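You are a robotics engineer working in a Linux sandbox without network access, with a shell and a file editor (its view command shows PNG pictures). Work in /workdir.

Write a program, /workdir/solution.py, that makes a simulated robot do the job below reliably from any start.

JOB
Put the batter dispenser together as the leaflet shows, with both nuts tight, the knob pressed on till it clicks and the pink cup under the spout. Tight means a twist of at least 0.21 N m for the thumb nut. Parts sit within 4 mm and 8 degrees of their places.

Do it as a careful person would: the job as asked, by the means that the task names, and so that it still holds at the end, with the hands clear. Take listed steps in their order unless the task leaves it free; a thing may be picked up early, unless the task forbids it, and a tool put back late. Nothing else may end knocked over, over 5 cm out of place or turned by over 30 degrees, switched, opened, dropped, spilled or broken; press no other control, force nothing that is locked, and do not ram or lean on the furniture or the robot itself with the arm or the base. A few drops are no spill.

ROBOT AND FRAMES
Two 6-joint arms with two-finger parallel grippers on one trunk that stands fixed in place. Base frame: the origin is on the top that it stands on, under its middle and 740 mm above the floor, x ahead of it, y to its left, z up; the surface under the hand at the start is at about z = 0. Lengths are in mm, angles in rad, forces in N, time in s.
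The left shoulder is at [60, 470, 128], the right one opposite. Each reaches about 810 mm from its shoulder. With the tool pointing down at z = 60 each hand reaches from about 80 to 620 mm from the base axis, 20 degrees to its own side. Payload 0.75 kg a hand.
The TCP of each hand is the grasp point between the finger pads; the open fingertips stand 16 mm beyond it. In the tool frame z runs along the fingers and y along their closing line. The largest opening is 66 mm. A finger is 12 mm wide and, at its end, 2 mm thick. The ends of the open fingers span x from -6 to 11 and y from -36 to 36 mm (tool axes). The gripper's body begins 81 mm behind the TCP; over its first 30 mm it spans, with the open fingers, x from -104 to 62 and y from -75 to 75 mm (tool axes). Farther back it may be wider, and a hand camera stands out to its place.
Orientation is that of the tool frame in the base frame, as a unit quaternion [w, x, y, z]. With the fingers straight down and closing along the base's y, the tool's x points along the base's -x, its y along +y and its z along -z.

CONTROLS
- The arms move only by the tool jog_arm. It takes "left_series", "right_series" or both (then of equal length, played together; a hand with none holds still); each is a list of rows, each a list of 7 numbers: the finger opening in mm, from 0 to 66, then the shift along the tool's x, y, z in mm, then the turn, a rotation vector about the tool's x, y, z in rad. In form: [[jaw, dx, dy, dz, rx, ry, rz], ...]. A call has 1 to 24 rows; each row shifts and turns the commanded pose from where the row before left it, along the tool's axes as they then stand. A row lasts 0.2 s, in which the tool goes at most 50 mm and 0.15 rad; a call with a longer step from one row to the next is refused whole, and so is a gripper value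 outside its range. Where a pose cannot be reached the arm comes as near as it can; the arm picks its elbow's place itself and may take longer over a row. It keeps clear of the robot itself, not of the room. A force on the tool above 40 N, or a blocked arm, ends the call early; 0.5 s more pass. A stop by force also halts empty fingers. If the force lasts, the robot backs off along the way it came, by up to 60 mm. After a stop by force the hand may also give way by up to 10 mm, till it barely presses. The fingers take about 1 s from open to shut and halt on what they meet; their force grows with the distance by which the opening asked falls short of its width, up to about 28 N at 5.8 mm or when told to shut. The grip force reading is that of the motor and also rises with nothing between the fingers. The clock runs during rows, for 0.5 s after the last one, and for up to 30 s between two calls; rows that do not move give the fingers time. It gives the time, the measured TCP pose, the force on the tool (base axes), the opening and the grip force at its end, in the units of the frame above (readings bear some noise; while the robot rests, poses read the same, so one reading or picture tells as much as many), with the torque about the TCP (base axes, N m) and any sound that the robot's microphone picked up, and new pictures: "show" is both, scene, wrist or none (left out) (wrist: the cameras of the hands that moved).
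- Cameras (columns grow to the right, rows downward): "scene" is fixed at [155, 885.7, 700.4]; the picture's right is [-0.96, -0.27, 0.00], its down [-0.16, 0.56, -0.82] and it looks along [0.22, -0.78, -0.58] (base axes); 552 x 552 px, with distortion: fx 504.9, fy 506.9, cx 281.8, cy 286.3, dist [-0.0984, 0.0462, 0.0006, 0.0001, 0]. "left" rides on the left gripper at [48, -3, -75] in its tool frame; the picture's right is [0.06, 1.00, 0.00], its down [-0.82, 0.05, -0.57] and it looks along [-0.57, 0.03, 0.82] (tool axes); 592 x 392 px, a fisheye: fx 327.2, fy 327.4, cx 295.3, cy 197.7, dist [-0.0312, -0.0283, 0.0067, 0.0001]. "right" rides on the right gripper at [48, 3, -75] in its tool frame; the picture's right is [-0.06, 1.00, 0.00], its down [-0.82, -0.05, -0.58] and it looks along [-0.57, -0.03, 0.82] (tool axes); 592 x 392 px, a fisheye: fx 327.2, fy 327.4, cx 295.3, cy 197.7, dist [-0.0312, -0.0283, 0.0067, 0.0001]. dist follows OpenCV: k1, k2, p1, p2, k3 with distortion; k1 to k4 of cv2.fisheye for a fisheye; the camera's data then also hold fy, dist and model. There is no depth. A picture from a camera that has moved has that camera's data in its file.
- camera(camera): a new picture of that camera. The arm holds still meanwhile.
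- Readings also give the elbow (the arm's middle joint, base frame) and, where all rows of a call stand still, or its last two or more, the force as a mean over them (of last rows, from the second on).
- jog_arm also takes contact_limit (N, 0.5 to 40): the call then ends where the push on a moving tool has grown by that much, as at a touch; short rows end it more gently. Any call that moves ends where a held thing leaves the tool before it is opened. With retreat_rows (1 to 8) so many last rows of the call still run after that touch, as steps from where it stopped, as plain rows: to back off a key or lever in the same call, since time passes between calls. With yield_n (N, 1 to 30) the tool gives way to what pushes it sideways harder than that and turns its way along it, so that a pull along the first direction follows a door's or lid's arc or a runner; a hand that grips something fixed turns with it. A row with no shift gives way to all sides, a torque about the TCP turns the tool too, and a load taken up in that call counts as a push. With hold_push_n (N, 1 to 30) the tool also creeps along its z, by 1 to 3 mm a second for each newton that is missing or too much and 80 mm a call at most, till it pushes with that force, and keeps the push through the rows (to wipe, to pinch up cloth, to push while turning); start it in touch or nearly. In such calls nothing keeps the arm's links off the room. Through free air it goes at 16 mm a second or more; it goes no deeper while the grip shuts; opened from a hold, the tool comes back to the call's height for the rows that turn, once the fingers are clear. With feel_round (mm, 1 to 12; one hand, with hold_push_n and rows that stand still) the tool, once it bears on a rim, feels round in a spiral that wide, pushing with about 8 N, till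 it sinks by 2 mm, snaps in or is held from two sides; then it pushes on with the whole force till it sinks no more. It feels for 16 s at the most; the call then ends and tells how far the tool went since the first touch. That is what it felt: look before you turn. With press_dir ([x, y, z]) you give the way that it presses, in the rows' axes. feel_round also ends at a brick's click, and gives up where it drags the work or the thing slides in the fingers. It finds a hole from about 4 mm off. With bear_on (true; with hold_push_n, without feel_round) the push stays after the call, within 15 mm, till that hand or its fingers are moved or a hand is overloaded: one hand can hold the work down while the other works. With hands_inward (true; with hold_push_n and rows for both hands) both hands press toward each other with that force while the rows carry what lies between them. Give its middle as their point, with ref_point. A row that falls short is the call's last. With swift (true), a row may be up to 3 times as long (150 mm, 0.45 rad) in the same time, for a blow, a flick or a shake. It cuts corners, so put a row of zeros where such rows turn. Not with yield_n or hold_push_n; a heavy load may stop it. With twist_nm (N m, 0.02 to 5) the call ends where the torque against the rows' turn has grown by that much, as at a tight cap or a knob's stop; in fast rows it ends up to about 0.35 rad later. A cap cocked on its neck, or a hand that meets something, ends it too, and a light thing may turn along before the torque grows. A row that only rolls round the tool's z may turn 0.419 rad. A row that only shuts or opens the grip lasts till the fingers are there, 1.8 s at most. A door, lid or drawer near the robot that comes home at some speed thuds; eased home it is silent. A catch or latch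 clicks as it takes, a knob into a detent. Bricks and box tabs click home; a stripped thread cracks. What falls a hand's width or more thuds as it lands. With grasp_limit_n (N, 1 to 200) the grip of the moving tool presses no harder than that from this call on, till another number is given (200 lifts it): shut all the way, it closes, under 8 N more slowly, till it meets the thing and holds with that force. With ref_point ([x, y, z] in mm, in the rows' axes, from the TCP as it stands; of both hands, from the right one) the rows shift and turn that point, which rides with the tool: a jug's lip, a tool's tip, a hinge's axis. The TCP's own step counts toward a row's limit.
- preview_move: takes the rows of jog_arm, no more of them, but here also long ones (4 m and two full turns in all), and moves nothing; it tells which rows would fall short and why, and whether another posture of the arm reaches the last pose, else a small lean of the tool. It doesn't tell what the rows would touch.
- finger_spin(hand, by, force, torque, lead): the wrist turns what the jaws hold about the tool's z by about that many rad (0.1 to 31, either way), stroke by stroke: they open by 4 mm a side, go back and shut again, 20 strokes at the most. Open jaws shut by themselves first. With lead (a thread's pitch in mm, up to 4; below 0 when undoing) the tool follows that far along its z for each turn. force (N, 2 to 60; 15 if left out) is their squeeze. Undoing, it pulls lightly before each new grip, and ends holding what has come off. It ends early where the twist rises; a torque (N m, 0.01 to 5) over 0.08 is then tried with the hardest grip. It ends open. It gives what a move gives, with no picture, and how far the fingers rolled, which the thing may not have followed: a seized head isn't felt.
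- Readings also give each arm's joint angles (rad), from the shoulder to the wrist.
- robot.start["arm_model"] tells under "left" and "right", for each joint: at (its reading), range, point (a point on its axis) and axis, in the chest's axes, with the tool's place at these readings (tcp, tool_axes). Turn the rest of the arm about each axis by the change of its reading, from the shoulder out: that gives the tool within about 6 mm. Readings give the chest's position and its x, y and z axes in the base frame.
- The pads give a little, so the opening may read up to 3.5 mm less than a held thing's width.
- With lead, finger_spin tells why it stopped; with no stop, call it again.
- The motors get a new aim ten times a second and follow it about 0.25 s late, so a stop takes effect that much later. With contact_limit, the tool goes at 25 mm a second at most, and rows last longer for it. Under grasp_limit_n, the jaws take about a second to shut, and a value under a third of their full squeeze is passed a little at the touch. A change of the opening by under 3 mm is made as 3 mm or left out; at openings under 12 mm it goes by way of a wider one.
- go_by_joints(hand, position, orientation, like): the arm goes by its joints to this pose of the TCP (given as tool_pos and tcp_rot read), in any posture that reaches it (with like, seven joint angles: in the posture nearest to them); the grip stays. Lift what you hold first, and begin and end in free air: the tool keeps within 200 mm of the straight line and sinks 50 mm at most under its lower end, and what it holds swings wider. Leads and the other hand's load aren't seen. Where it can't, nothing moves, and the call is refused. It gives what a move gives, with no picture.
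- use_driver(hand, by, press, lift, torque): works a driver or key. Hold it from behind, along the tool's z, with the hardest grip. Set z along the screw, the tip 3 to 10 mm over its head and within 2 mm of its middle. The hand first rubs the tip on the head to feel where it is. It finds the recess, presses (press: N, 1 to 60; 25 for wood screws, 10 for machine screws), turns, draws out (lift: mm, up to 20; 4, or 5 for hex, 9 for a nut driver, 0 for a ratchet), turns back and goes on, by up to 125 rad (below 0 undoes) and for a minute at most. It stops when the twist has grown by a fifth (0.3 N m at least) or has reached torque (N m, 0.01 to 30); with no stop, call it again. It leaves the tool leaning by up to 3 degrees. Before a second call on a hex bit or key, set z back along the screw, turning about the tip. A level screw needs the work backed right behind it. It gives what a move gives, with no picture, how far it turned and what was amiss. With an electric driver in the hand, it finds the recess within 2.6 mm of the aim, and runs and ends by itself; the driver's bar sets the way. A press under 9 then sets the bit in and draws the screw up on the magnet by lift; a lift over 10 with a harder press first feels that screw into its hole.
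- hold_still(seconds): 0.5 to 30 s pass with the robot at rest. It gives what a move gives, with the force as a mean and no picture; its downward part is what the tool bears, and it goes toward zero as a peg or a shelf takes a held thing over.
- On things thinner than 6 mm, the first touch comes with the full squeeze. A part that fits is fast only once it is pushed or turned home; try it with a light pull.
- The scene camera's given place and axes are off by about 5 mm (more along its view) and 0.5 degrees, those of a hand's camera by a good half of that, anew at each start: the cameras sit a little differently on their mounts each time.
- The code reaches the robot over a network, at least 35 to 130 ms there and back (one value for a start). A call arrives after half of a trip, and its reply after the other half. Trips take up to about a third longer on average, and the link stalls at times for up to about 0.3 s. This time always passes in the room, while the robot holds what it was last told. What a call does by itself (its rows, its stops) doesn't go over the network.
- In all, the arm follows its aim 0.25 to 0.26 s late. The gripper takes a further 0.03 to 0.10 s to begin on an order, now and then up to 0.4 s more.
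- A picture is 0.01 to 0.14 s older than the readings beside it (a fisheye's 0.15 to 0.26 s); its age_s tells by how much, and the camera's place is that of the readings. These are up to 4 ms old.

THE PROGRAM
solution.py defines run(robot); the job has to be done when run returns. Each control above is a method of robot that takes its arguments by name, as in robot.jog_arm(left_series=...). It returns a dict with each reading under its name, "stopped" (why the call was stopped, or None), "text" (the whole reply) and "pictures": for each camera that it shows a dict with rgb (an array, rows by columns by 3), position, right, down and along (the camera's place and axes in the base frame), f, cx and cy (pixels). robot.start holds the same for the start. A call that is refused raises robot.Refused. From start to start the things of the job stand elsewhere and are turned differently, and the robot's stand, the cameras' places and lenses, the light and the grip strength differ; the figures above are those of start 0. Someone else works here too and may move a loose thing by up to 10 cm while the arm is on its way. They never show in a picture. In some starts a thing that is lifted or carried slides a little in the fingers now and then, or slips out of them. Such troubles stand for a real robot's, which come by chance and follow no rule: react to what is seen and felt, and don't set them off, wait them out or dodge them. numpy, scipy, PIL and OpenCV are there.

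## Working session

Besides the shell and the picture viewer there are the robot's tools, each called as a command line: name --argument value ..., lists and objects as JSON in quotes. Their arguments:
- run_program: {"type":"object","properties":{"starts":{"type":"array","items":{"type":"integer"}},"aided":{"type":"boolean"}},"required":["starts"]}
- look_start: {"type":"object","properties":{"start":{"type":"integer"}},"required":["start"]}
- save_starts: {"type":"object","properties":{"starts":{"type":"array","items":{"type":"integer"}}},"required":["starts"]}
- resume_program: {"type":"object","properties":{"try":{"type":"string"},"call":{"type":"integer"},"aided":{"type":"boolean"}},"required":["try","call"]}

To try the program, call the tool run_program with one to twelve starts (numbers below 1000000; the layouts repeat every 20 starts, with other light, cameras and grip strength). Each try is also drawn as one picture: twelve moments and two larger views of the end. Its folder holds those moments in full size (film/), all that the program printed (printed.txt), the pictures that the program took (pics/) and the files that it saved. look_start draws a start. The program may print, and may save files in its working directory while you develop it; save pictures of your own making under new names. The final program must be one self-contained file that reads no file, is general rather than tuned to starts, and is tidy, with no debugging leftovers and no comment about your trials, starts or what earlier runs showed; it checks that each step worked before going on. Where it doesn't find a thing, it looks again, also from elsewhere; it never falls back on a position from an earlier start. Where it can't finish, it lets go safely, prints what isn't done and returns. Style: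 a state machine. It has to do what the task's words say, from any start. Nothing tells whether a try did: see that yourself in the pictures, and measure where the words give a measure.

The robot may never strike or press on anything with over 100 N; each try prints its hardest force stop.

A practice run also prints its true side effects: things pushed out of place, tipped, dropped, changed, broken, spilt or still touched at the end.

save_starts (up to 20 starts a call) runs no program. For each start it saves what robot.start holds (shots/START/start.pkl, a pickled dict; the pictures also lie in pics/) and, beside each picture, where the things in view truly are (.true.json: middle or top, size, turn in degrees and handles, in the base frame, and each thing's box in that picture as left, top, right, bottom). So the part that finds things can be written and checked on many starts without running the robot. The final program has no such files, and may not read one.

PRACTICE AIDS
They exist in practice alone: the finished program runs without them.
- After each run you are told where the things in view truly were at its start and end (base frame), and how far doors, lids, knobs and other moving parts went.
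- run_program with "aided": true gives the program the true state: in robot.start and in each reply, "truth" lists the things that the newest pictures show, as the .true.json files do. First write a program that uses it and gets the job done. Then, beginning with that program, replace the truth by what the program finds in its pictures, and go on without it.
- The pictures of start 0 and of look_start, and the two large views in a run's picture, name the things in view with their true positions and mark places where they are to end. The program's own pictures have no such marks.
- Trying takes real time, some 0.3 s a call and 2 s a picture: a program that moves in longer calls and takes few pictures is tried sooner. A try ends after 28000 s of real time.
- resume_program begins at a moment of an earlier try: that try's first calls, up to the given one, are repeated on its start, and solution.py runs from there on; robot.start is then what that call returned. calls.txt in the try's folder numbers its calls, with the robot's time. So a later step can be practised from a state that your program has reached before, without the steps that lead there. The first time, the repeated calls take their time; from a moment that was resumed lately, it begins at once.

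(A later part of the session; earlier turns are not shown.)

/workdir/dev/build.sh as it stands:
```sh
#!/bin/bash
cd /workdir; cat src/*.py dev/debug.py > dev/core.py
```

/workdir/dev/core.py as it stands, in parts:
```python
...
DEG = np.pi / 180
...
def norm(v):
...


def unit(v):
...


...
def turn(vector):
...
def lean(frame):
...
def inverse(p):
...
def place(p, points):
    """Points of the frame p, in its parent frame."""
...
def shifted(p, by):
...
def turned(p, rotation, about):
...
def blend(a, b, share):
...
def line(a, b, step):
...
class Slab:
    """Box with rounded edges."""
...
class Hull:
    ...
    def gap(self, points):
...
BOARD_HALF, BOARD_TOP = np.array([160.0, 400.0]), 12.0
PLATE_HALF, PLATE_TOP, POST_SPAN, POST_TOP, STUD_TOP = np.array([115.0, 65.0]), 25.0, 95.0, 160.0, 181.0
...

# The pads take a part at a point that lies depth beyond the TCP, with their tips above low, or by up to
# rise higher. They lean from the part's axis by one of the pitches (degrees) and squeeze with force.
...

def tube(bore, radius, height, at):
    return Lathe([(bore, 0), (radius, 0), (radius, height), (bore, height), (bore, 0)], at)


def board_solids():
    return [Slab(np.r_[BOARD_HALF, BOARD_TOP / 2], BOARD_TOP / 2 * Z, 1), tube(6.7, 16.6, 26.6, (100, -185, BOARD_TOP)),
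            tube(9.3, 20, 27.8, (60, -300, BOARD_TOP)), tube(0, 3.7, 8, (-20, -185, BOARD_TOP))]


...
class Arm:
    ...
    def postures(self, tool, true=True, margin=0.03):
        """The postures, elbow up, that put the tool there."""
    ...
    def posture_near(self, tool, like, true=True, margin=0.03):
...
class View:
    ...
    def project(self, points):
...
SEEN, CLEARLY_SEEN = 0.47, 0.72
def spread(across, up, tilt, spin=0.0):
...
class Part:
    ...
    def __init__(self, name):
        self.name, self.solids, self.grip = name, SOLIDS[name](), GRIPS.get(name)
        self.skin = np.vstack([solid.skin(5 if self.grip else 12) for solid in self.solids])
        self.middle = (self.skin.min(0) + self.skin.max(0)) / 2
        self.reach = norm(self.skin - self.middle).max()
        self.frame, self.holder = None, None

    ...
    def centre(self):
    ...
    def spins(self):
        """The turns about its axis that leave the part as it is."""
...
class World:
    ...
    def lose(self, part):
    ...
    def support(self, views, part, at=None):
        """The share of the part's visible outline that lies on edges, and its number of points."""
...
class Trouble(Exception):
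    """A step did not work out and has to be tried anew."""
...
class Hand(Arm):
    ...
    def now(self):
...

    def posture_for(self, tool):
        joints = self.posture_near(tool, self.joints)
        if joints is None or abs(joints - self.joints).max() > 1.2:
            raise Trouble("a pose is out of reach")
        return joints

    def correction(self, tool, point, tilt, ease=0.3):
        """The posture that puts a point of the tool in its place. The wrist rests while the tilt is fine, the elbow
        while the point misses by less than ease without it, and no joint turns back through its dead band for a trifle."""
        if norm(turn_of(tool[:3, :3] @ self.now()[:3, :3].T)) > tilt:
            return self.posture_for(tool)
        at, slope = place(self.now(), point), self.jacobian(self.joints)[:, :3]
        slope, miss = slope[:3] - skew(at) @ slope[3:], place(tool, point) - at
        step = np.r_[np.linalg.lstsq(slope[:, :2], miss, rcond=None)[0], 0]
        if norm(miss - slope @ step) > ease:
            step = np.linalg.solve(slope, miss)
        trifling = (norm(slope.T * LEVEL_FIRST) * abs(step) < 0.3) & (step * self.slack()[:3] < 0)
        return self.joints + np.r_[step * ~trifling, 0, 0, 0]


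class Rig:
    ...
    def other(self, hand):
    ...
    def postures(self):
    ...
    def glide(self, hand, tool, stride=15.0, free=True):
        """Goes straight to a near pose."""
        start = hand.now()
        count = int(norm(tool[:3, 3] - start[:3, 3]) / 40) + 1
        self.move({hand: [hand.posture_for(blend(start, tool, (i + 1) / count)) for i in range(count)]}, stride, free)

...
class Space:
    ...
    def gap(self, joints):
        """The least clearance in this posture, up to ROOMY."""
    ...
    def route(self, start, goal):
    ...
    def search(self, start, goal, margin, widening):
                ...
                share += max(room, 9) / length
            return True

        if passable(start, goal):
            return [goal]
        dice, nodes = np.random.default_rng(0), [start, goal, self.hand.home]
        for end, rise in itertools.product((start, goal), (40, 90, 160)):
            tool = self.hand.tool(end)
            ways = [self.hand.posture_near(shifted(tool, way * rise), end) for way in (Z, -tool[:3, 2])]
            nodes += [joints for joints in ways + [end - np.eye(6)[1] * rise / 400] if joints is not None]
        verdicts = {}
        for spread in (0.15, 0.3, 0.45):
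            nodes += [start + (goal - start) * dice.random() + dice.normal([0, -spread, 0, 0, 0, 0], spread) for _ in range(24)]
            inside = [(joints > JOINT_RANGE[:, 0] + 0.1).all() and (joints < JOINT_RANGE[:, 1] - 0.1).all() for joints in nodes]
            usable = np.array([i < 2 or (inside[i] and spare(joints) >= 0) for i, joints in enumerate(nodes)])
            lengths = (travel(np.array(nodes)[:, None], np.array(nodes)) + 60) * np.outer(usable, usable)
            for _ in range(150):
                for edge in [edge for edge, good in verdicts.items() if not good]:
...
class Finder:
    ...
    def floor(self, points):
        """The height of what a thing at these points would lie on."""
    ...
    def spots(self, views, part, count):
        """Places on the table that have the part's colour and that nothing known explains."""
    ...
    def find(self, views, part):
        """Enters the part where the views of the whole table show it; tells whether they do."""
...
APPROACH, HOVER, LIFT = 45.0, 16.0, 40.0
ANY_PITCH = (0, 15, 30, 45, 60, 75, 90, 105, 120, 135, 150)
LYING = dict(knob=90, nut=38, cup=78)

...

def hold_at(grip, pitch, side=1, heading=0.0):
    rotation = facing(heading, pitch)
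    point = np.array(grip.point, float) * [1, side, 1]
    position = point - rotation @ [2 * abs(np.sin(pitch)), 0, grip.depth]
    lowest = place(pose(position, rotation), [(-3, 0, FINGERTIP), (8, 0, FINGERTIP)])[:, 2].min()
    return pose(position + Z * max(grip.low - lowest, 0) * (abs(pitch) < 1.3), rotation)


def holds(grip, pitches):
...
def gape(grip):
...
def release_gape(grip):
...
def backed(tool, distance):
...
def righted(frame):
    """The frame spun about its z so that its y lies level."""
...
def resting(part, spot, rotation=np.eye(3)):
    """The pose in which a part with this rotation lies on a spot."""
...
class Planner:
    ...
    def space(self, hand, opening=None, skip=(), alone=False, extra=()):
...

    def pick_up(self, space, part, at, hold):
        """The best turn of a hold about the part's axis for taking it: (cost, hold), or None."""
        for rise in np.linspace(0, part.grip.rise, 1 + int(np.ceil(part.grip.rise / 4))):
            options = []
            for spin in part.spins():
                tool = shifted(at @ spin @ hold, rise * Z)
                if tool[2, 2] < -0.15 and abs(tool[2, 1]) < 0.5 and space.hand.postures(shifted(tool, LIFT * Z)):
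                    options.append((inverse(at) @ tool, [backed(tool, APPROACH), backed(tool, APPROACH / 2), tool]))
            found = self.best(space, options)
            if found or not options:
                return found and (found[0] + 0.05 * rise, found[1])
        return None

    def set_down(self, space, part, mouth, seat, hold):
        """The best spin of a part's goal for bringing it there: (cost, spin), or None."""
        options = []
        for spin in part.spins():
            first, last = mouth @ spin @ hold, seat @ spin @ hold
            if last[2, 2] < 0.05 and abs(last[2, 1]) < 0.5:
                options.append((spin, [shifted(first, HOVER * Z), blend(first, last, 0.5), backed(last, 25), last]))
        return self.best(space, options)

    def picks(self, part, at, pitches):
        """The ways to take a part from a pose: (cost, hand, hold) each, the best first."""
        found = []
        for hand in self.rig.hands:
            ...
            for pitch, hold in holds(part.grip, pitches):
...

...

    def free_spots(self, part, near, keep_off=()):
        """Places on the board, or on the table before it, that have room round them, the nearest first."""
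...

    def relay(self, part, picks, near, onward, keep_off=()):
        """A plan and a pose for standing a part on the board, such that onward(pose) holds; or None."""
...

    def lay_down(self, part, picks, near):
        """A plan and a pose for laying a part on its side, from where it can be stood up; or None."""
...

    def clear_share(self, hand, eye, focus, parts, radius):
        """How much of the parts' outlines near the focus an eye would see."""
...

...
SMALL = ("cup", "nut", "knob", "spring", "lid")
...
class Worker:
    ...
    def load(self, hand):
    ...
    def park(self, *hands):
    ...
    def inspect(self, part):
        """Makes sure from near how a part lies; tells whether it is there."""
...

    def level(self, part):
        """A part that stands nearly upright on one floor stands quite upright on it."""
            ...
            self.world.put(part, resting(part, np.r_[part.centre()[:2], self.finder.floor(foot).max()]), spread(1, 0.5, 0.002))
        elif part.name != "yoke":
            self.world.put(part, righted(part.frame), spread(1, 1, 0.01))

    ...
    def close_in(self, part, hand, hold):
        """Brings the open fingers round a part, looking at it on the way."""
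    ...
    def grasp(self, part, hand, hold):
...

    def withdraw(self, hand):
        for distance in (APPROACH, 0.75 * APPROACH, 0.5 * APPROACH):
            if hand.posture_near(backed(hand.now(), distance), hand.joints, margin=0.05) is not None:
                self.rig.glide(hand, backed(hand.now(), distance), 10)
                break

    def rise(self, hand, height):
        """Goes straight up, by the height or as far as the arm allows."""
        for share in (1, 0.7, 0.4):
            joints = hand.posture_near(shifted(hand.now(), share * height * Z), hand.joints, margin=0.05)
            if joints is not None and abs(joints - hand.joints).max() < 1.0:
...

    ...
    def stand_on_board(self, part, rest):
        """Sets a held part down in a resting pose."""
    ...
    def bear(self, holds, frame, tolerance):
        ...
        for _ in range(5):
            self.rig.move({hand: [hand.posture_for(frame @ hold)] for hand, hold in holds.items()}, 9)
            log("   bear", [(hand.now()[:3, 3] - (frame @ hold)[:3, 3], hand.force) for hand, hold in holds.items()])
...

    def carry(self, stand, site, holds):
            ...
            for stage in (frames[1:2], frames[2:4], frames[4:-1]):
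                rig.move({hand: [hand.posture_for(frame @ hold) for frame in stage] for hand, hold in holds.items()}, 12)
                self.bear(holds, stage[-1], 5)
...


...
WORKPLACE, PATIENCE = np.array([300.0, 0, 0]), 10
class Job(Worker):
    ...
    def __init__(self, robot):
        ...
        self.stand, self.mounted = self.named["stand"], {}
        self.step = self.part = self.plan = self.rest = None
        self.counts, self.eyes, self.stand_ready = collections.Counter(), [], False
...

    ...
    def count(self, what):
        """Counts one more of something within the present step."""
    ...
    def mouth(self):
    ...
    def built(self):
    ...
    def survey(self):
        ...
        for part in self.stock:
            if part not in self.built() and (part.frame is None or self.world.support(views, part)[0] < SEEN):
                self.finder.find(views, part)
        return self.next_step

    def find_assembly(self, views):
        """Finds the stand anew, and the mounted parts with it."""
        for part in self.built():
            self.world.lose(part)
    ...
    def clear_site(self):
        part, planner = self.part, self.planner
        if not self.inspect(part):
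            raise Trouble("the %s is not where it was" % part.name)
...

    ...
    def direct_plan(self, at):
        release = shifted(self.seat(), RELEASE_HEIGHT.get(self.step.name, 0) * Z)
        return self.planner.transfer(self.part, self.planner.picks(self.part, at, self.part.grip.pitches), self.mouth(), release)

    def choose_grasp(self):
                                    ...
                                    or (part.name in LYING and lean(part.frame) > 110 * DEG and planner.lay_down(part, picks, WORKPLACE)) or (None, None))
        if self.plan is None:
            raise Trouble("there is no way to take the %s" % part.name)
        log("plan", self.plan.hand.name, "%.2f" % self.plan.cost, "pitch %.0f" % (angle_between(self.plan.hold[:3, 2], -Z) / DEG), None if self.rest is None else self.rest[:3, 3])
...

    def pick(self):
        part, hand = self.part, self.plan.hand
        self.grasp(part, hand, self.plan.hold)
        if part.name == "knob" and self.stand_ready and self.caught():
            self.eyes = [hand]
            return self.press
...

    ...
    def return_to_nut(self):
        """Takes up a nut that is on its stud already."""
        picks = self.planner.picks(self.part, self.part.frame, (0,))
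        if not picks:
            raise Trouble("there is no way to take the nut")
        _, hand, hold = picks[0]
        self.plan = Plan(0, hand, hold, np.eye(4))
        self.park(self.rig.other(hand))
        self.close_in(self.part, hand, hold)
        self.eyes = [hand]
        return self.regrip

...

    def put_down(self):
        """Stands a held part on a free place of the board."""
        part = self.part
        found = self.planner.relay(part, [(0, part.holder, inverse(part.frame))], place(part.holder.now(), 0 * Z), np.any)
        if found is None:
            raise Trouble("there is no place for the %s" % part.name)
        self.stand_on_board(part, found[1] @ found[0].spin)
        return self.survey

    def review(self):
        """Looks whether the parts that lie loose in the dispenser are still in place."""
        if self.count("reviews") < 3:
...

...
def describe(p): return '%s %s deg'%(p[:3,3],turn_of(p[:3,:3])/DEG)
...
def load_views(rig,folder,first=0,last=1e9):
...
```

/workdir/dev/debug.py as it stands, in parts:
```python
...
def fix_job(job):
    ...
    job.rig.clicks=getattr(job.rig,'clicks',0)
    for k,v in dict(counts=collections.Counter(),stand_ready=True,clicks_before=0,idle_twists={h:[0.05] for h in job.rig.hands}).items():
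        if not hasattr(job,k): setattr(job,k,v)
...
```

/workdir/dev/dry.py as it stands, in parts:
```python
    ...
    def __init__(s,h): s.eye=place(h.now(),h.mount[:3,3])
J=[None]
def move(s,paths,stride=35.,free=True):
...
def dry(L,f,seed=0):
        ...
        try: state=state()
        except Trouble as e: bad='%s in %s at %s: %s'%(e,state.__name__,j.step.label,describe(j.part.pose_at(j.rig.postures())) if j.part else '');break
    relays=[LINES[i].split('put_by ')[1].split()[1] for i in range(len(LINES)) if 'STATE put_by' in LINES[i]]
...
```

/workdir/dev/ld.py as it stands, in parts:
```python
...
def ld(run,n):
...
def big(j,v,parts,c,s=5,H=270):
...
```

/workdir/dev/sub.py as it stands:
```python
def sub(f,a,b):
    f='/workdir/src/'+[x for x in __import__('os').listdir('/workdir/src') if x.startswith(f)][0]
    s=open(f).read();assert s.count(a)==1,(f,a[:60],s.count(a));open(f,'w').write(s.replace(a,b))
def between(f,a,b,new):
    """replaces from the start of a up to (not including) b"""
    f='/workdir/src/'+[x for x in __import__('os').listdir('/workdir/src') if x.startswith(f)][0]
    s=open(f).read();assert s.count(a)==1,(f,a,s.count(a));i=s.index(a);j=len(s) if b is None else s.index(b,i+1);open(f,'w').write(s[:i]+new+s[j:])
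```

```bash
cd /workdir; sed -i 's/describe(j.part.pose_at(j.rig.postures())) if j.part else/describe(j.part.pose_at(j.rig.postures())) if j.part and j.part.frame is not None else/' dev/dry.py; export OMP_NUM_THREADS=1; timeout 560 python3 dev/dry.py all 2>&1 | tail -30
```

```text
0 0 23s BAD the knob does not go on in insert at the knob pressed on: [324.9   4.7 257. ] [  0.   -0.  -42.2] deg relays ['second'] 
1 0 29s BAD the knob does not go on in insert at the knob pressed on: [348. -36. 257.] [ 0.   0.  27.6] deg relays ['cup', 'first'] carry
2 0 24s BAD the knob does not go on in insert at the knob pressed on: [348.  48. 257.] [ 0.   0.  28.5] deg relays ['second', 'funnel'] carry
3 0 29s BAD the knob does not go on in insert at the knob pressed on: [288.  24. 257.] [  0.    0.  -23.2] deg relays ['second'] carry
4 0 29s BAD the knob does not go on in insert at the knob pressed on: [336. -24. 257.] [ 0.   0.  52.8] deg relays ['cup', 'second'] carry
5 0 20s BAD the knob does not go on in insert at the knob pressed on: [281.8 -20.1 257. ] [  0.   -0.  -15.2] deg relays [] 
7 0 14s BAD no free route for the right hand in pick at the second nut tight: [436.3 -45.4  12. ] [0. 0. 0.] deg relays ['second'] carry
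9 0 1s BAD a pose is out of reach in ready_stand at the cup in the ring:  relays [] 
10 0 11s BAD there is no way to take the funnel in choose_grasp at the funnel in the yoke: [535.1   6.    9.9] [ -97.4   -1.4 -149.7] deg relays ['second'] 
8 0 33s BAD the knob does not go on in insert at the knob pressed on: [300. -24. 257.] [0.  0.  0.7] deg relays ['cup', 'second'] carry
11 0 20s BAD there is no way to take the spring in choose_grasp at the spring over the rod: [555.   28.    6.3] [ -0.2 -85.9  -0.2] deg relays ['second'] 
13 0 17s BAD the nut is not in sight in next_step at the second nut tight:  relays ['cup', 'first'] carry
15 0 20s BAD the knob does not go on in insert at the knob pressed on: [221.8 -11.5 257. ] [  0.   -0.  -31.5] deg relays ['second'] 
```

```bash
cd /workdir; sed -i 's/^J=\[None\]/J=[None];LOWERING.update(knob=(5,12),nut=(1,12))/' dev/dry.py; tail -5 /tmp/dry_9_0.txt; echo; tail -5 /tmp/dry_13_0.txt; echo; tail -8 /tmp/dry_7_0.txt; cat > /tmp/a.py <<'E'
exec(open('/workdir/dev/ld.py').read())
j=pickle.load(open('/tmp/dry_13_0.pkl','rb'))
print([(q.name,q.frame is not None and q.centre()) for q in j.stock])
j=pickle.load(open('/tmp/dry_7_0.pkl','rb'))
print([(q.name,q.frame is not None and q.centre()) for q in j.stock], describe(j.stand.frame))
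h=j.plan.hand;tool=backed(j.part.frame@j.plan.hold,APPROACH);print(describe(tool),h.joints)
sp=j.planner.space(h,gape(j.part.grip));q=min(h.postures(tool),key=discomfort);print(np.round(q,2).tolist(),sp.gap(q),sp.gap(h.joints))
E
python3 /tmp/a.py; grep -n " nut bonus" runs/031_start53/log.txt | head -12
```

```text
stand [ 272.5 -101.2    7.8] [ 0.1 -3.6  6.4] deg reach 9
site [276. -60.  12.] [  0.    0.  -83.6] deg []
   bear [(array([-0.,  0., -0.]), array([ 0.4, -0.3,  1.2])), (array([-0., -0.,  0.]), array([3.1, 1.4, 4.3]))]
   bear [(array([-0.,  0., -0.]), array([ 0.4, -0.3,  1.2])), (array([-0., -0.,  0.]), array([3.1, 1.4, 4.3]))]
   bear [(array([-0.,  0., -0.]), array([ 0.4, -0.3,  1.2])), (array([-0., -0., -0.]), array([3.1, 1.4, 4.3]))]
STATE release the first nut tight
STATE check the first nut tight
check nut 1.0 [0. 0. 0.]
STATE step_done the first nut tight
STATE next_step the first nut tight
     lower h 1.5 push -0.0 off [-0. -0.] [2.8 1.2 3.2]
     lower h -1.5 push -0.0 off [-0. -0.] [2.8 1.2 3.2]
     lower h -4.5 push -0.0 off [-0. -0.] [2.8 1.2 3.2]
STATE next_step the second nut tight
STATE assess the second nut tight
STATE choose_grasp the second nut tight
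plan right 0.24 pitch 0 None
STATE pick the second nut tight[('stand', array([324. , -48. , 107.5])), ('leaflet', array([697.1, 284.3,  96.4])), ('lid', array([ 200.9, -226.5,   25.4])), ('yoke', array([324. , -48. , 176.1])), ('funnel', array([ 393.3, -397.3,   81.7])), ('cup', array([324. , -48. ,  53.2])), ('knob', array([482.3,  83.5,  24.2])), ('rod', array([ 457.8, -244.4,  107. ])), ('nut', array([ 390.2, -116. ,  188.5])), ('nut', False), ('spring', array([ 503.9, -272.7,   27.1]))]
[('stand', array([288. ,  12. , 107.5])), ('leaflet', array([688.6, 344.9,  96.4])), ('lid', array([ 214.9, -272.2,   25.4])), ('yoke', array([288. ,  12. , 176.1])), ('funnel', array([ 364.6, -256.9,   80.4])), ('cup', array([288. ,  11.9,  53.2])), ('knob', array([587.4,  82.2,   6.3])), ('rod', array([ 461.4, -156.5,  106.8])), ('nut', array([303.3, 105.7, 188.5])), ('nut', array([436.2, -45.4,  20.5])), ('spring', array([ 224.4, -162.4,   24.5]))] [288.  12.  12.] [ 0.   0.  80.7] deg
[436.3 -45.4  76.5] [  90.  -155.9   -0. ] deg [ 0.9  0.4  1.6 -0.1  0.6  0.1]
[0.85, 0.89, 0.68, -0.02, 1.58, -0.17] 15.152321085862255 0.9509254519648209
41:  28  152       nut bonus 0.20 support 0.79 510 [355.5 107.7  19.2] tilt 7
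42:  28  153       nut bonus 0.20 support 0.78 506 [355.6 107.8  19. ] tilt 7
43:  28  154       nut bonus 0.20 support 0.80 509 [355.5 107.6  19. ] tilt 6
44:  28  155       nut bonus 0.20 support 0.81 511 [355.3 107.8  19. ] tilt 6
45:  28  156       nut bonus 0.18 support 0.82 511 [355.  108.1  19.3] tilt 3
46:  28  159       nut bonus 0.09 support 0.37 215 [190.5 205.3   6.2] tilt 51
47:  28  159       nut bonus 0.07 support 0.47 262 [183.6 207.3  15.8] tilt 117
48:  28  160       nut bonus 0.06 support 0.35 194 [185.8 207.8   7.5] tilt 23
49:  28  160       nut bonus 0.06 support 0.39 202 [187.8 214.2   8.4] tilt 61
150: 135  329       nut bonus 0.19 support 0.79 414 [344.1 117.   19.3] tilt 8
151: 135  329       nut bonus 0.19 support 0.77 417 [344.2 116.8  19.4] tilt 8
152: 135  329       nut bonus 0.19 support 0.76 416 [344.7 117.2  19.1] tilt 9
```

```bash
cd /workdir; grep -vE "lower|follow|in hand" /tmp/dry_7_0.txt | tail -14;  cat > /tmp/a.py <<'E'
exec(open('/workdir/dev/ld.py').read())
j=pickle.load(open('/tmp/dry_7_0.pkl','rb'))
h=j.plan.hand;print(h.name,describe(h.now()),h.opening,'other',describe(j.rig.other(h).now()))
for p in j.world.parts:
    sp=j.planner.space(h,gape(j.part.grip),[p]);print(p.name,round(sp.gap(h.joints),1),end='; ')
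print(j.planner.space(h,gape(j.part.grip),[],True).gap(h.joints))
E
python3 /tmp/a.py
```

```text
check nut 1.0 [0. 0. 0.]
STATE step_done the first nut tight
STATE next_step the first nut tight
STATE assess the second nut tight
STATE choose_grasp the second nut tight
plan right 0.88 pitch 30 [436.3 -45.5  12. ]
STATE pick the second nut tight
   grip opening 31.0
STATE put_by the second nut tight
STATE next_step the second nut tight
STATE assess the second nut tight
STATE choose_grasp the second nut tight
plan right 0.24 pitch 0 None
STATE pick the second nut tight
right [418.2 -63.6  67.9] [-58.  140.   15.5] deg 47 other [282.6 380.  331.4] [ 28.3 169.   -5.4] deg
board 1.0; stand 1.0; leaflet 1.0; lid 1.0; yoke 8.9; funnel 1.0; cup 1.0; knob 1.0; rod 1.0; nut 1.0; nut 1.0; spring 1.0; 0.9509254519648209
```

```bash
cd /workdir; cat > /tmp/a.py <<'E'
exec(open('/workdir/dev/ld.py').read())
for L in (11,10):
    j=pickle.load(open('/tmp/dry_%d_0.pkl'%L,'rb'));p=j.part;P=j.planner
    print(L,describe(p.frame),'axis',np.round(p.frame[:3,2],2).tolist(),'centre',p.centre(),'board',describe(j.board.frame),'stand',describe(j.stand.frame))
    print([(q.name,q.centre()) for q in j.stock])
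    for h in j.rig.hands:
        sp=P.space(h,gape(p.grip),[p],True,[place(p.frame,p.skin)])
        for pitch,hold in holds(p.grip,ANY_PITCH):
            best=None
            for spin in p.spins():
              for rise in (0,4,8):
                tool=shifted(p.frame@spin@hold,rise*Z*(p.grip.rise>0))
                if tool[2,2]<-0.15 and abs(tool[2,1])<0.5:
                    qs=[min(h.postures(t,margin=0.08),key=discomfort,default=None) for t in (backed(tool,45),tool,shifted(tool,40*Z))]
                    if all(q is not None for q in qs):
                        g=min(sp.gap(q) for q in qs[:2])
                        if best is None or g>best[0]: best=(round(g,1),rise,np.round(qs[1],2).tolist(),np.round(tool[:3,2],2).tolist())
            if best: print(' ',h.name,round(pitch/DEG),best)
E
python3 /tmp/a.py
```

```text
11 [555.   28.    6.3] [ -0.2 -85.9  -0.2] deg axis [-1.0, 0.01, 0.07] centre [541.   28.    7.3] board [366.1  29.7  -0.1] [ 0.  -0.   0.4] deg stand [283.2 -17.2  12. ] [-0.  -0.  78.5] deg
[('stand', array([283.2, -17.2, 107.5])), ('leaflet', array([689.4, 327.9,  93.8])), ('lid', array([ 217.3, -321.8,   25.7])), ('yoke', array([283.2, -17.2, 176. ])), ('funnel', array([283.2, -17.2, 152. ])), ('cup', array([283.1, -17.3,  53.2])), ('knob', array([299.7, 209.4,  23.1])), ('rod', array([283.1, -17.4, 178. ])), ('nut', array([302.1,  75.8, 188.5])), ('nut', array([ 264.2, -110.4,  188.5])), ('spring', array([541. ,  28. ,   7.3]))]
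  left 15 (np.float64(-78.1), 8, [1.0, 0.93, 1.25, -1.57, 0.89, -1.01], [0.94, -0.0, -0.33])
  left -15 (np.float64(-38.6), 8, [0.98, 0.9, 1.33, 1.48, -0.88, -0.67], [0.95, -0.07, -0.32])
  left 30 (np.float64(-41.0), 8, [0.96, 0.88, 1.18, -1.14, 0.8, -1.4], [0.83, -0.0, -0.56])
  left -30 (np.float64(-18.2), 8, [0.9, 0.78, 1.44, 1.55, -0.54, -0.53], [0.83, -0.25, -0.49])
  left 45 (np.float64(-6.7), 8, [0.91, 0.89, 1.0, -0.68, 0.87, -1.85], [0.65, -0.0, -0.76])
  left -45 (np.float64(-0.9), 8, [0.86, 0.79, 1.22, -0.68, 0.58, 1.5], [0.66, -0.19, -0.73])
  left 60 (np.float64(1.9), 8, [0.85, 1.01, 0.67, -0.32, 1.15, -2.18], [0.44, -0.0, -0.9])
  left -60 (np.float64(2.0), 8, [0.84, 1.03, 0.64, -0.31, 1.17, 0.95], [0.44, -0.0, -0.9])
  left -75 (np.float64(0.2), 8, [0.72, 1.02, 0.62, 0.11, 1.17, 0.77], [0.19, -0.25, -0.95])
  left 75 (np.float64(-0.1), 8, [0.72, 1.0, 0.66, 0.11, 1.15, -2.37], [0.19, -0.25, -0.95])
  left 90 (np.float64(-3.6), 8, [0.6, 1.09, 0.54, 0.53, 1.27, -2.58], [-0.07, -0.5, -0.86])
  right 15 (np.float64(-78.1), 8, [1.03, 1.13, 0.85, -1.37, 1.01, -1.22], [0.94, -0.0, -0.33])
  right -15 (np.float64(-38.5), 8, [1.01, 1.04, 1.05, 1.57, -0.82, -0.5], [0.95, 0.12, -0.29])
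  right 30 (np.float64(-41.0), 8, [1.0, 1.1, 0.73, -0.97, 1.0, -1.57], [0.83, -0.0, -0.56])
  right -30 (np.float64(-39.5), 4, [0.95, 0.94, 1.13, 1.83, -0.56, -0.74], [0.83, 0.25, -0.49])
  right 45 (np.float64(-13.6), 8, [0.87, 0.88, 1.1, -0.68, 0.48, -1.38], [0.66, 0.35, -0.66])
  right -45 (np.float64(-5.1), 8, [0.87, 0.88, 1.1, -0.66, 0.48, 1.75], [0.66, 0.35, -0.66])
  right 60 (np.float64(-1.2), 8, [0.84, 1.09, 0.54, -0.16, 1.06, -2.05], [0.44, 0.22, -0.87])
  right -60 (np.float64(-0.6), 8, [0.84, 1.11, 0.51, -0.15, 1.08, 1.08], [0.44, 0.22, -0.87])
  right -75 (np.float64(-4.0), 8, [0.71, 1.08, 0.59, 0.33, 1.02, 0.81], [0.2, 0.48, -0.85])
  right 75 (np.float64(-3.8), 8, [0.72, 1.06, 0.63, 0.33, 1.0, -2.33], [0.2, 0.48, -0.85])
10 [535.1   6.    9.9] [ -97.4   -1.4 -149.7] deg axis [0.91, 0.03, 0.41] centre [596.8   7.8  37.2] board [372.4  30.7  -0.1] [0.  0.  0.4] deg stand [246.9  49.5  12. ] [-0.  -0.  84.7] deg
[('stand', array([246.9,  49.5, 107.5])), ('leaflet', array([695.3, 326.8,  94. ])), ('lid', array([ 482.7, -316.3,   26.8])), ('yoke', array([246.9,  49.5, 176. ])), ('funnel', array([596.8,   7.8,  37.2])), ('cup', array([246.9,  49.4,  53.2])), ('knob', array([464.9, 199.6,  24.8])), ('rod', array([ 473.6, -154.3,  106.3])), ('nut', array([238.1, -45.2, 188.5])), ('nut', array([255.6, 144. , 188.5])), ('spring', array([352.7,  52.5,  25.9]))]
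  left -105 (np.float64(-15.1), 0, [0.67, 1.09, 0.52, -0.24, 0.87, -2.27], [0.62, -0.23, -0.75])
  left 105 (np.float64(-31.0), 8, [0.6, 1.0, 0.77, 0.14, 0.53, 0.59], [0.59, -0.47, -0.66])
  left -120 (np.float64(-11.7), 8, [0.77, 1.1, 0.57, -0.53, 0.5, -1.86], [0.77, -0.41, -0.48])
  left -120 (np.float64(-11.3), 0, [0.72, 0.97, 0.88, -0.81, 0.55, -1.72], [0.8, -0.2, -0.56])
  left 120 (np.float64(-10.2), 0, [0.72, 0.97, 0.86, -0.79, 0.55, 1.4], [0.8, -0.2, -0.56])
  left 120 (np.float64(-11.7), 8, [0.77, 1.1, 0.55, -0.52, 0.51, 1.26], [0.77, -0.41, -0.48])
  left 135 (np.float64(-4.7), 8, [0.71, 0.98, 1.1, 1.06, -0.39, -0.31], [0.9, -0.33, -0.27])
  left 135 (np.float64(-11.6), 0, [0.82, 1.11, 0.7, -1.39, 0.48, 2.12], [0.9, -0.33, -0.27])
  left -135 (np.float64(-21.2), 8, [0.83, 1.11, 0.7, -1.4, 0.49, -1.01], [0.9, -0.33, -0.27])
  left -135 (np.float64(-30.4), 0, [0.81, 1.07, 0.79, -1.3, 0.82, -1.43], [0.93, 0.03, -0.36])
  right -105 (np.float64(-24.0), 0, [0.6, 1.1, 0.61, 0.18, 0.64, -2.7], [0.56, 0.5, -0.66])
  right 105 (np.float64(-22.1), 0, [0.6, 1.12, 0.57, 0.18, 0.67, 0.44], [0.56, 0.5, -0.66])
  right -120 (np.float64(-11.3), 0, [0.72, 1.04, 0.76, -0.72, 0.58, -1.94], [0.79, 0.25, -0.56])
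  right 120 (np.float64(-7.2), 0, [0.71, 1.05, 0.74, -0.7, 0.59, 1.18], [0.79, 0.25, -0.56])
  right 135 (np.float64(-11.6), 0, [0.76, 1.05, 0.9, -1.52, 0.56, 1.99], [0.92, 0.21, -0.34])
  right -135 (np.float64(-30.4), 0, [0.81, 1.13, 0.69, -1.28, 0.81, -1.59], [0.93, 0.03, -0.36])
```

```bash
cd /workdir; cat > /tmp/a.py <<'E'
exec(open('/workdir/dev/ld.py').read())
j=ld('031_start44','0491_choose');j0=ld('031_start44','0028_next')
print('yoke in board',describe(inverse(j0.board.frame)@j0.named['yoke'].frame))
for r in ('031_start41','031_start47','031_start48'):
    k=ld(r,'0028_next');print(describe(inverse(k.board.frame)@k.named['yoke'].frame))
c=j0.named['yoke'].centre()
V=load_views(j.rig,'/workdir/runs/031_start44',492,522)
V=sorted(V,key=lambda v:norm(v.eye-c))[:3]
cv2.imwrite('/workdir/view/a.jpg',np.hstack([big(j,v,[],c,2,210) for v in V]))
E
python3 /tmp/a.py
```

```text
yoke in board [-15.2 286.4  22.9] [   0.1   -0.  -179.9] deg
[-14.7 285.7  24.6] [0.1 0.  0.1] deg
[-15.2 285.6  23.5] [ 0.1 -0.4 -0. ] deg
[-14.7 286.1  23.5] [-0.  -0.5 -0. ] deg
```

View /workdir/view/a.jpg

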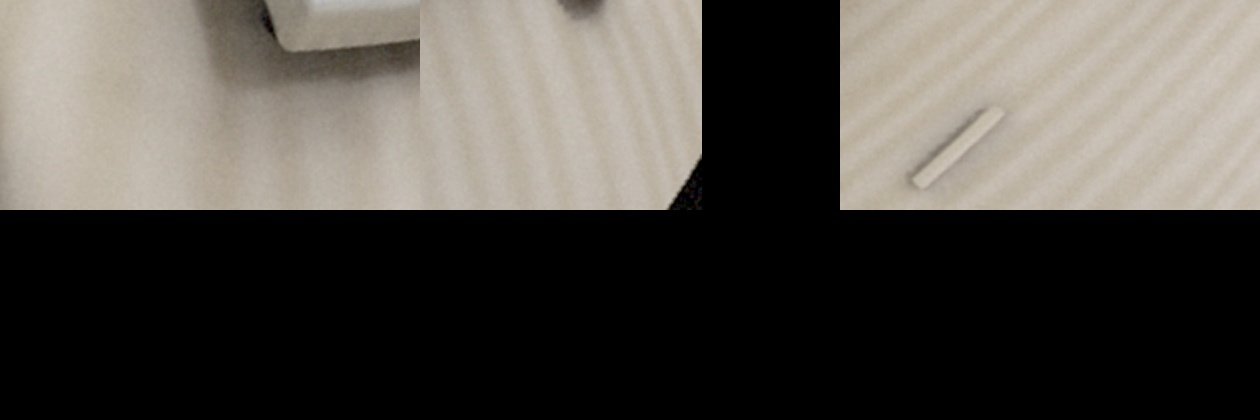

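```bash
cd /workdir; cat > /tmp/a.py <<'E'
exec(open('/workdir/dev/ld.py').read())
j=ld('031_start44','0522_choose')
c=place(j.board.frame,np.array([-15,286,24.]))
V=load_views(j.rig,'/workdir/runs/031_start44',492,522)
V=sorted(V,key=lambda v:norm(v.project(c)-[296,150]))[:3]
g=np.stack(np.meshgrid(np.arange(-130,100,0.5),np.arange(226,346,0.5),[24.],indexing='ij'),-1)[:,:,0]
ims=[]
for v in V:
    uv=v.project(place(j.board.frame,g.reshape(-1,3))).reshape(g.shape[:2]+(2,)).astype(np.float32)
    im=cv2.remap(np.ascontiguousarray(v.rgb[...,::-1]),uv[...,0],uv[...,1],cv2.INTER_CUBIC)
    for x in range(-125,100,20): cv2.putText(im,str(x),(0,int((x+130)*2)+4),0,0.35,(0,0,255));cv2.line(im,(30,int((x+130)*2)),(40,int((x+130)*2)),(0,0,255))
    for y in range(246,340,20): cv2.putText(im,str(y),(int((y-226)*2)-10,10),0,0.35,(0,0,255));cv2.line(im,(int((y-226)*2),12),(int((y-226)*2),20),(0,0,255))
    ims.append(im)
cv2.imwrite('/workdir/view/a.jpg',np.hstack(ims))
E
python3 /tmp/a.py
```

```text
(no output)
```

View /workdir/view/a.jpg

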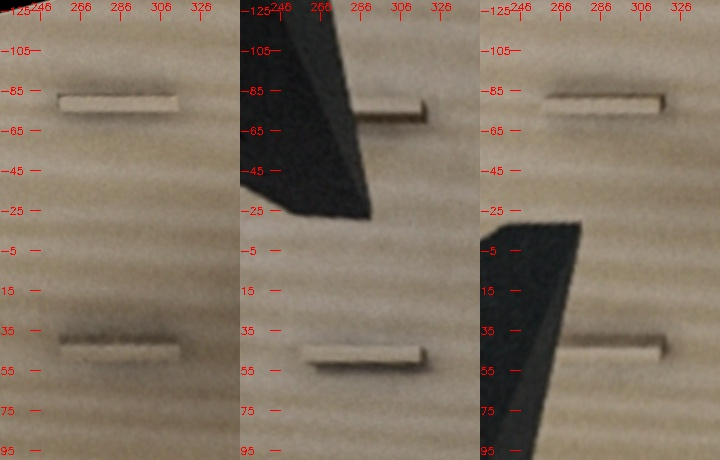

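```bash
cd /workdir; cat > /tmp/e.py <<'E'
exec(open('/workdir/dev/sub.py').read())
sub('30','''    return [Slab(np.r_[BOARD_HALF, BOARD_TOP / 2], BOARD_TOP / 2 * Z, 1), tube(6.7, 16.6, 26.6, (100, -185, BOARD_TOP)),
            tube(9.3, 20, 27.8, (60, -300, BOARD_TOP)), tube(0, 3.7, 8, (-20, -185, BOARD_TOP))]''','''    holders = [tube(6.7, 16.6, 26.6, (100, -185, BOARD_TOP)), tube(9.3, 20, 27.8, (60, -300, BOARD_TOP)), tube(0, 3.7, 8, (-20, -185, BOARD_TOP))]
    strips = [Slab((4, 30, 6), (x, 286, BOARD_TOP + 6)) for x in (-77, 47)]
    return [Slab(np.r_[BOARD_HALF, BOARD_TOP / 2], BOARD_TOP / 2 * Z, 1)] + holders + strips''')
between('30','# The pads take a part','def tube','''# The pads take a part at a point that lies depth beyond the TCP, with their tips above low, or by up to rise higher.
# They squeeze with force. To mount the part, they have to lean from its axis by one of the pitches (degrees).
Grip = collections.namedtuple("Grip", "point width depth low rise pitches force")
GRIPS = {
    "stand": [Grip((POST_SPAN, 0, 148), 16, 0, 100, 0, (25, 35, 45, 55, 65, 75), 200)],
    "cup": [Grip((0, 0, 26), 48, 3, 11, 4, (0, 15, 30, 45, 55), 8)],
    "yoke": [Grip((0, 52.8, 4), 14.4, 10, -2, 5, (0, 15, 30, 40), 200)],
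    "nut": [Grip((0, 0, 11.5), 31, 8, 3.5, 5, (0,), 200)],
    "funnel": [Grip((0, 44.7, 125), 2, 4, 105, 0, (0, 15, 30, 45, 55), 200), Grip((0, 0, 20), 17.8, 8, -50, 6, (), 200)],
    "rod": [Grip((0, 0, 168), 8, 2, 140, 13, (15, 30, 45, 60, 75, 90), 200)],
    "spring": [Grip((0, 0, 18), 14.6, 7, 7, 8, (20, 30, 40, 50, 60, 75, 90), 200), Grip((0, 0, 10), 14.6, 9, 0, 6, (50, 60, 75, 90), 200)],
    "lid": [Grip((0, 0, 22), 26, 8, 14.5, 0, (15, 25, 35, 45), 200)],
    "knob": [Grip((0, 0, 17), 30, 6, 7, 8, (0, 15, 25, 35, 45, 55), 200)],
}


''')
sub('60','SOLIDS[name](), GRIPS.get(name)','SOLIDS[name](), GRIPS.get(name, [None])[0]')
sub('70','''    def correction(self''','''    def path_through(self, tools):
        path = [self.joints]
        for tool in tools:
            path.append(self.posture_near(tool, path[-1]))
            if path[-1] is None or abs(path[-1] - path[-2]).max() > 1.2:
                raise Trouble("a pose is out of reach")
        return path[1:]

    def correction(self''')
between('70','    def posture_for','    def path_through','')
sub('70','            return self.posture_for(tool)','            return self.path_through([tool])[0]')
sub('70','''[hand.posture_for(blend(start, tool, (i + 1) / count)) for i in range(count)]''','''hand.path_through(blend(start, tool, (i + 1) / count) for i in range(count))''')
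sub('86','[hand.posture_for(frame @ hold)] for hand','hand.path_through([frame @ hold]) for hand')
sub('86','[hand.posture_for(frame @ hold) for frame in stage]','hand.path_through(frame @ hold for frame in stage)')
sub('75','''            ways = [self.hand.posture_near(shifted(tool, way * rise), end) for way in (Z, -tool[:3, 2])]
''','''            ways = [Z, -tool[:3, 2]] + [unit(aside + Z / 2) for aside in (X, Y, -X, -Y) if rise < 100]
            ways = [self.hand.posture_near(shifted(tool, way * rise), end) for way in ways]
''')
between('86','    def withdraw(self, hand):','    def rise','''    def withdraw(self, hand):
        """Draws the open fingers back, as far as there is room."""
        space = self.planner.space(hand)
        for distance in (APPROACH, 0.75 * APPROACH, 0.55 * APPROACH):
            joints = hand.posture_near(backed(hand.now(), distance), hand.joints, margin=0.05)
            if joints is not None and (distance < 0.6 * APPROACH or space.gap(joints) > 4):
                self.rig.glide(hand, backed(hand.now(), distance), 10)
                break

''')
between('80','LYING = dict','def hold_at','''LYING = dict(knob=90, nut=38, cup=78, funnel=66)

# A hold is the tool's pose in the part's frame. Spin turns the part's goal about its axis.
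Plan = collections.namedtuple("Plan", "cost hand grip hold spin", defaults=[np.eye(4)])


''')
between('80','    def pick_up(','    def set_down','''    def pick_up(self, space, part, at, hold, most):
        """The best turn of a hold about the part's axis for taking it, raised by most at most: (cost, hold), or None."""
        for rise in np.linspace(0, most, 1 + int(np.ceil(most / 3))):
            options = []
            for spin in part.spins():
                tool = shifted(at @ spin @ hold, rise * Z)
                if tool[2, 2] < -0.15 and abs(tool[2, 1]) < 0.5 and space.hand.postures(shifted(tool, LIFT * Z)):
                    options.append((inverse(at) @ tool, [backed(tool, APPROACH), backed(tool, APPROACH / 2), tool]))
            found = self.best(space, options)
            if found or not options:
                return found and (found[0] + 0.05 * rise, found[1])
        return None

''')
between('80','    def picks(','    def free_spots','''    def picks(self, part, at, pitches=None):
        """The plans for taking a part from a pose, the best first; with no pitches given, those that are fit to mount it."""
        found = []
        for hand, (rank, grip) in itertools.product(self.rig.hands, enumerate(GRIPS[part.name])):
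            space = self.space(hand, gape(grip), [part], True, [place(at, part.skin)])
            for pitch, hold in holds(grip, pitches or grip.pitches):
                pick = self.pick_up(space, part, at, hold, grip.rise)
                if pick:
                    found.append(Plan(pick[0] + 0.5 * pitch ** 2 + 0.3 * (pitch < 0) + rank, hand, grip, pick[1]))
        return sorted(found, key=lambda pick: pick.cost)

    def transfer(self, part, picks, mouth, seat):
        """The best of the picks for bringing a part to a seat, or None."""
        plans, spaces = [], functools.cache(lambda hand, grip: self.space(hand, release_gape(grip), [part], True, [place(seat, part.skin)]))
        for pick in picks:
            put = all(plan.cost > pick.cost for plan in plans) and self.set_down(spaces(pick.hand, pick.grip), part, mouth, seat, pick.hold)
            if put:
                plans.append(pick._replace(cost=pick.cost + put[0], spin=put[1]))
        return min(plans, key=lambda plan: plan.cost, default=None)

''')
between('80','    def lay_down(','    def clear_share','''    def lay_down(self, part, picks, near, onward):
        """A plan and a pose for laying a part on its side, such that onward(pose) holds; or None."""
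        for spot, heading in itertools.product(self.free_spots(part, near)[:30:3] if picks else (), np.arange(0, 360, 30) * DEG):
            rest = resting(part, spot, turn(Z * heading) @ turn(Y * LYING[part.name] * DEG))
            plan = self.transfer(part, picks[:8], rest, rest)
            if plan and onward(rest):
                return plan, rest
        return None

''')
sub('90','''self.planner.picks(self.part, at, self.part.grip.pitches), self.mouth(), release)
''','''self.planner.picks(self.part, at), self.mouth(), release)

    def stand_up_plan(self, at):
        if self.part.name not in SMALL:
            return None
        return self.planner.relay(self.part, self.planner.picks(self.part, at, ANY_PITCH), WORKPLACE, self.direct_plan)

    def lay_down_plan(self, at):
        if self.part.name not in LYING or lean(at) < 50 * DEG:
            return None
        picks = self.planner.picks(self.part, at, ANY_PITCH)
        return self.planner.lay_down(self.part, picks, WORKPLACE, self.stand_up_plan if self.part.name == "nut" else self.direct_plan)
''')
between('90','        part, planner = self.part, self.planner\n        self.plan, self.rest = self.direct_plan','        if self.plan is None:\n            raise','''        """Plans to mount the part, or else to set it down where it can be taken better."""
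        part = self.part
        self.plan, self.rest = self.direct_plan(part.frame), None
        if self.plan is None and self.count("relays") < 6:
            self.plan, self.rest = self.stand_up_plan(part.frame) or self.lay_down_plan(part.frame) or (None, None)
''')
sub('90','''        part, hand = self.part, self.plan.hand
        self.grasp(part, hand, self.plan.hold)
''','''        part, hand = self.part, self.plan.hand
        part.grip, self.origin = self.plan.grip, part.frame
        self.grasp(part, hand, self.plan.hold)
''')
sub('90','self.step = self.part = self.plan = self.rest = None','self.step = self.part = self.plan = self.rest = self.origin = None')
sub('90','''        picks = self.planner.picks(self.part, self.part.frame, (0,))
        if not picks:
            raise Trouble("there is no way to take the nut")
        _, hand, hold = picks[0]
        self.plan = Plan(0, hand, hold, np.eye(4))
        self.park(self.rig.other(hand))
        self.close_in(self.part, hand, hold)
''','''        picks = self.planner.picks(self.part, self.part.frame)
        if not picks:
            raise Trouble("there is no way to take the nut")
        self.plan, hand = picks[0], picks[0].hand
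        self.park(self.rig.other(hand))
        self.close_in(self.part, hand, self.plan.hold)
''')
between('90','    def put_down(self):','    def review','''    def put_down(self):
        """Puts a held part back where it came from, or else on a free place."""
        part, planner = self.part, self.planner
        held = [Plan(0, part.holder, part.grip, inverse(part.frame))]
        plan, rest = planner.transfer(part, held, self.origin, self.origin), self.origin
        if plan is None:
            plan, rest = planner.relay(part, held, place(part.holder.now(), 0 * Z), np.any) or (self.plan._replace(spin=np.eye(4)), rest)
        self.stand_on_board(part, rest @ plan.spin)
        return self.survey

''')
sub('90','''            if part not in self.built() and (part.frame is None or self.world.support(views, part)[0] < SEEN):
                self.finder.find(views, part)
        return self.next_step
''','''            if part not in self.built() and (part.frame is None or self.world.support(views, part)[0] < SEEN):
                self.finder.find(views, part)
        for part in self.stock:
            if part.frame is None and part.grip:
                self.seek(views, part)
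        return self.next_step
''')
sub('86','''    def level(self, part):''','''    def seek(self, views, part):
        """Looks from near at the places that have the colour of a part which the views did not make out."""
        for _, spot in self.finder.spots(views, part, 2):
            if part.frame is None:
                self.world.put(part, resting(part, spot + Z * self.finder.floor(spot)), spread(5, 5, 0.1))
                if not self.inspect(part):
                    self.world.lose(part)

    def level(self, part):''')
sub('86','''        elif part.name != "yoke":
''','''        elif part.name == "spring" and lean(part.frame) > 70 * DEG and part.frame[0, 2] > 0:
            self.world.put(part, righted(turned(part.frame, turn(Z * np.pi), part.centre())), spread(1, 1, 0.01))
        elif part.name != "yoke":
''')
E
python3 /tmp/e.py; grep -n "posture_for\|\.grip\b" src/*.py | grep -v "part.grip" | cut -c1-150; sed -i 's/Hand.correction=.*/Hand.correction=lambda s,t,p,tilt,ease=0.3:s.path_through([t])[0]/' dev/dry.py; sed -i "s/    for k,v in dict(counts=/    for k,v in dict(origin=None,counts=/" dev/debug.py; dev/build.sh; export OMP_NUM_THREADS=1; timeout 560 python3 dev/dry.py all 2>&1 | tail -30
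```

```text
src/60_world.py:14:        self.name, self.solids, self.grip = name, SOLIDS[name](), GRIPS.get(name, [None])[0]
src/60_world.py:15:        self.skin = np.vstack([solid.skin(5 if self.grip else 12) for solid in self.solids])
src/80_plans.py:118:            put = all(plan.cost > pick.cost for plan in plans) and self.set_down(spaces(pick.hand, pick.grip), part, mouth, seat, 
src/82_stand.py:48:    rig, grip, tried = planner.rig, stand.grip, []
src/86_skills.py:262:        rig.set_jaws(rig.hands, gape(stand.grip))
0 0 42s ok relays ['second'] 
1 0 51s ok relays ['cup', 'first'] carry
2 0 14s BAD the nut does not run down in stroke at the second nut tight: [298.4 -33.  186.5] [ 0.   0.  58.5] deg relays ['second'] carry
3 0 44s ok relays ['second'] carry
4 0 43s ok relays ['cup', 'second'] carry
7 0 23s BAD no free route for the right hand in pick at the second nut tight: [436.3 -45.4  12. ] [0. 0. 0.] deg relays ['second'] carry
5 0 33s ok relays [] 
9 0 32s ok relays ['first'] carry
8 0 47s ok relays ['cup', 'second'] carry
10 0 37s ok relays ['second', 'funnel'] 
13 0 21s BAD the nut is not in sight in next_step at the second nut tight:  relays ['cup', 'first'] carry
11 0 51s ok relays ['second'] 
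15 0 31s ok relays ['second'] 
```

```bash
cd /workdir; grep -E "stroke|plan " /tmp/dry_2_0.txt | grep -v STATE | cut -c1-60 | sed -n '8,22p';  cat > /tmp/a.py <<'E'
exec(open('/workdir/dev/ld.py').read())
j=pickle.load(open('/tmp/dry_2_0.pkl','rb'))
h=j.plan.hand;print(h.name,describe(h.now()),np.round(h.joints,2).tolist(),[(q.name,q.centre()) for q in j.stock])
sp=j.planner.space(h,47,[j.part]);print([round(sp.gap(np.r_[h.joints[:5],a])) for a in np.arange(-2.8,2.9,0.4)])
j=pickle.load(open('/tmp/dry_7_0.pkl','rb'))
h=j.plan.hand;print(h.name,describe(h.now()),h.opening,np.round(h.joints,2).tolist())
sp=j.planner.space(h,gape(j.part.grip));print(sp.gap(h.joints))
tool=h.now()
for way in [Z,-tool[:3,2],X,Y,-X,-Y]:
    print(way,[ (lambda q: None if q is None else round(sp.gap(q),1))(h.posture_near(shifted(tool,way*r),h.joints)) for r in (5,10,20,40,90)])
tool=backed(j.part.frame@j.plan.hold,APPROACH);q=min(h.postures(tool),key=discomfort);print(np.round(q,2).tolist(),sp.gap(q),sp.route(h.joints,h.home) is not None,sp.route(h.home,q) is not None)
E
python3 /tmp/a.py
```

```text
   stroke 5.6 twist 0.03 height 1.5 [ 1.2 -0.4 -0.2]
   stroke 2.7 twist 0.03 height 1.0 [ 1.2 -0.4 -0.2]
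   stroke 1.0 twist 0.03 height 0.8 [ 1.2 -0.4 -0.2]
   stroke 1.0 twist 0.03 height 0.6 [ 1.2 -0.4 -0.2]
   stroke 0.9 twist 0.50 height 0.4 [ 1.2 -0.4 -0.2]
   stroke 1.0 twist 0.50 height 0.2 [ 1.2 -0.4 -0.2]
plan left 0.78 pitch 15 [ 241.3 -122.    12. ]
plan right 0.29 pitch 0 None
   stroke 2.6 twist 0.03 height 6.5 [2.8 0.2 3.6]
right [298.4 -33.  208.5] [-127.8 -126.8    0. ] deg [1.05, 0.53, 0.86, 0.04, 1.76, 2.63] [('stand', array([348. ,  48. , 107.5])), ('leaflet', array([684.6, 380.3,  93.6])), ('lid', array([ 344.1, -222.6,   26.7])), ('yoke', array([348. ,  48. , 176.1])), ('funnel', array([ 489.4, -231.8,   82. ])), ('cup', array([348. ,  47.9,  53.2])), ('knob', array([475. , 159. ,  25.1])), ('rod', array([ 465.5, -105.8,  107.3])), ('nut', array([397.5, 128.9, 188.5])), ('nut', array([298.4, -33.1, 195. ])), ('spring', array([ 517.4, -115.8,   27.6]))]
[-32, 10, 12, 12, 12, 12, 12, 12, 12, 12, 12, 12, 12, 10, -39]
right [425.3 -56.4  50.3] [-58.  140.   15.5] deg 47 [0.87, 0.49, 1.59, -0.09, 0.54, 0.15]
5.719674334890513
[0. 0. 1.] [np.float64(4.5), np.float64(3.5), np.float64(1.7), np.float64(-1.9), np.float64(5.5)]
[-0.4 -0.4  0.9] [np.float64(4.5), np.float64(3.1), np.float64(1.0), np.float64(-3.3), np.float64(-4.5)]
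[1. 0. 0.] [np.float64(2.2), np.float64(-1.4), np.float64(-8.4), np.float64(-11.7), np.float64(-1.8)]
[0. 1. 0.] [np.float64(3.9), np.float64(3.3), np.float64(2.9), np.float64(3.6), np.float64(-18.1)]
[-1. -0. -0.] [np.float64(3.7), np.float64(3.7), np.float64(3.4), np.float64(3.1), np.float64(-30.6)]
[-0. -1. -0.] [np.float64(2.2), np.float64(-1.4), np.float64(-4.3), np.float64(-8.6), np.float64(-18.8)]
[0.85, 0.89, 0.68, -0.02, 1.58, -0.17] 15.152321085862255 False True
```

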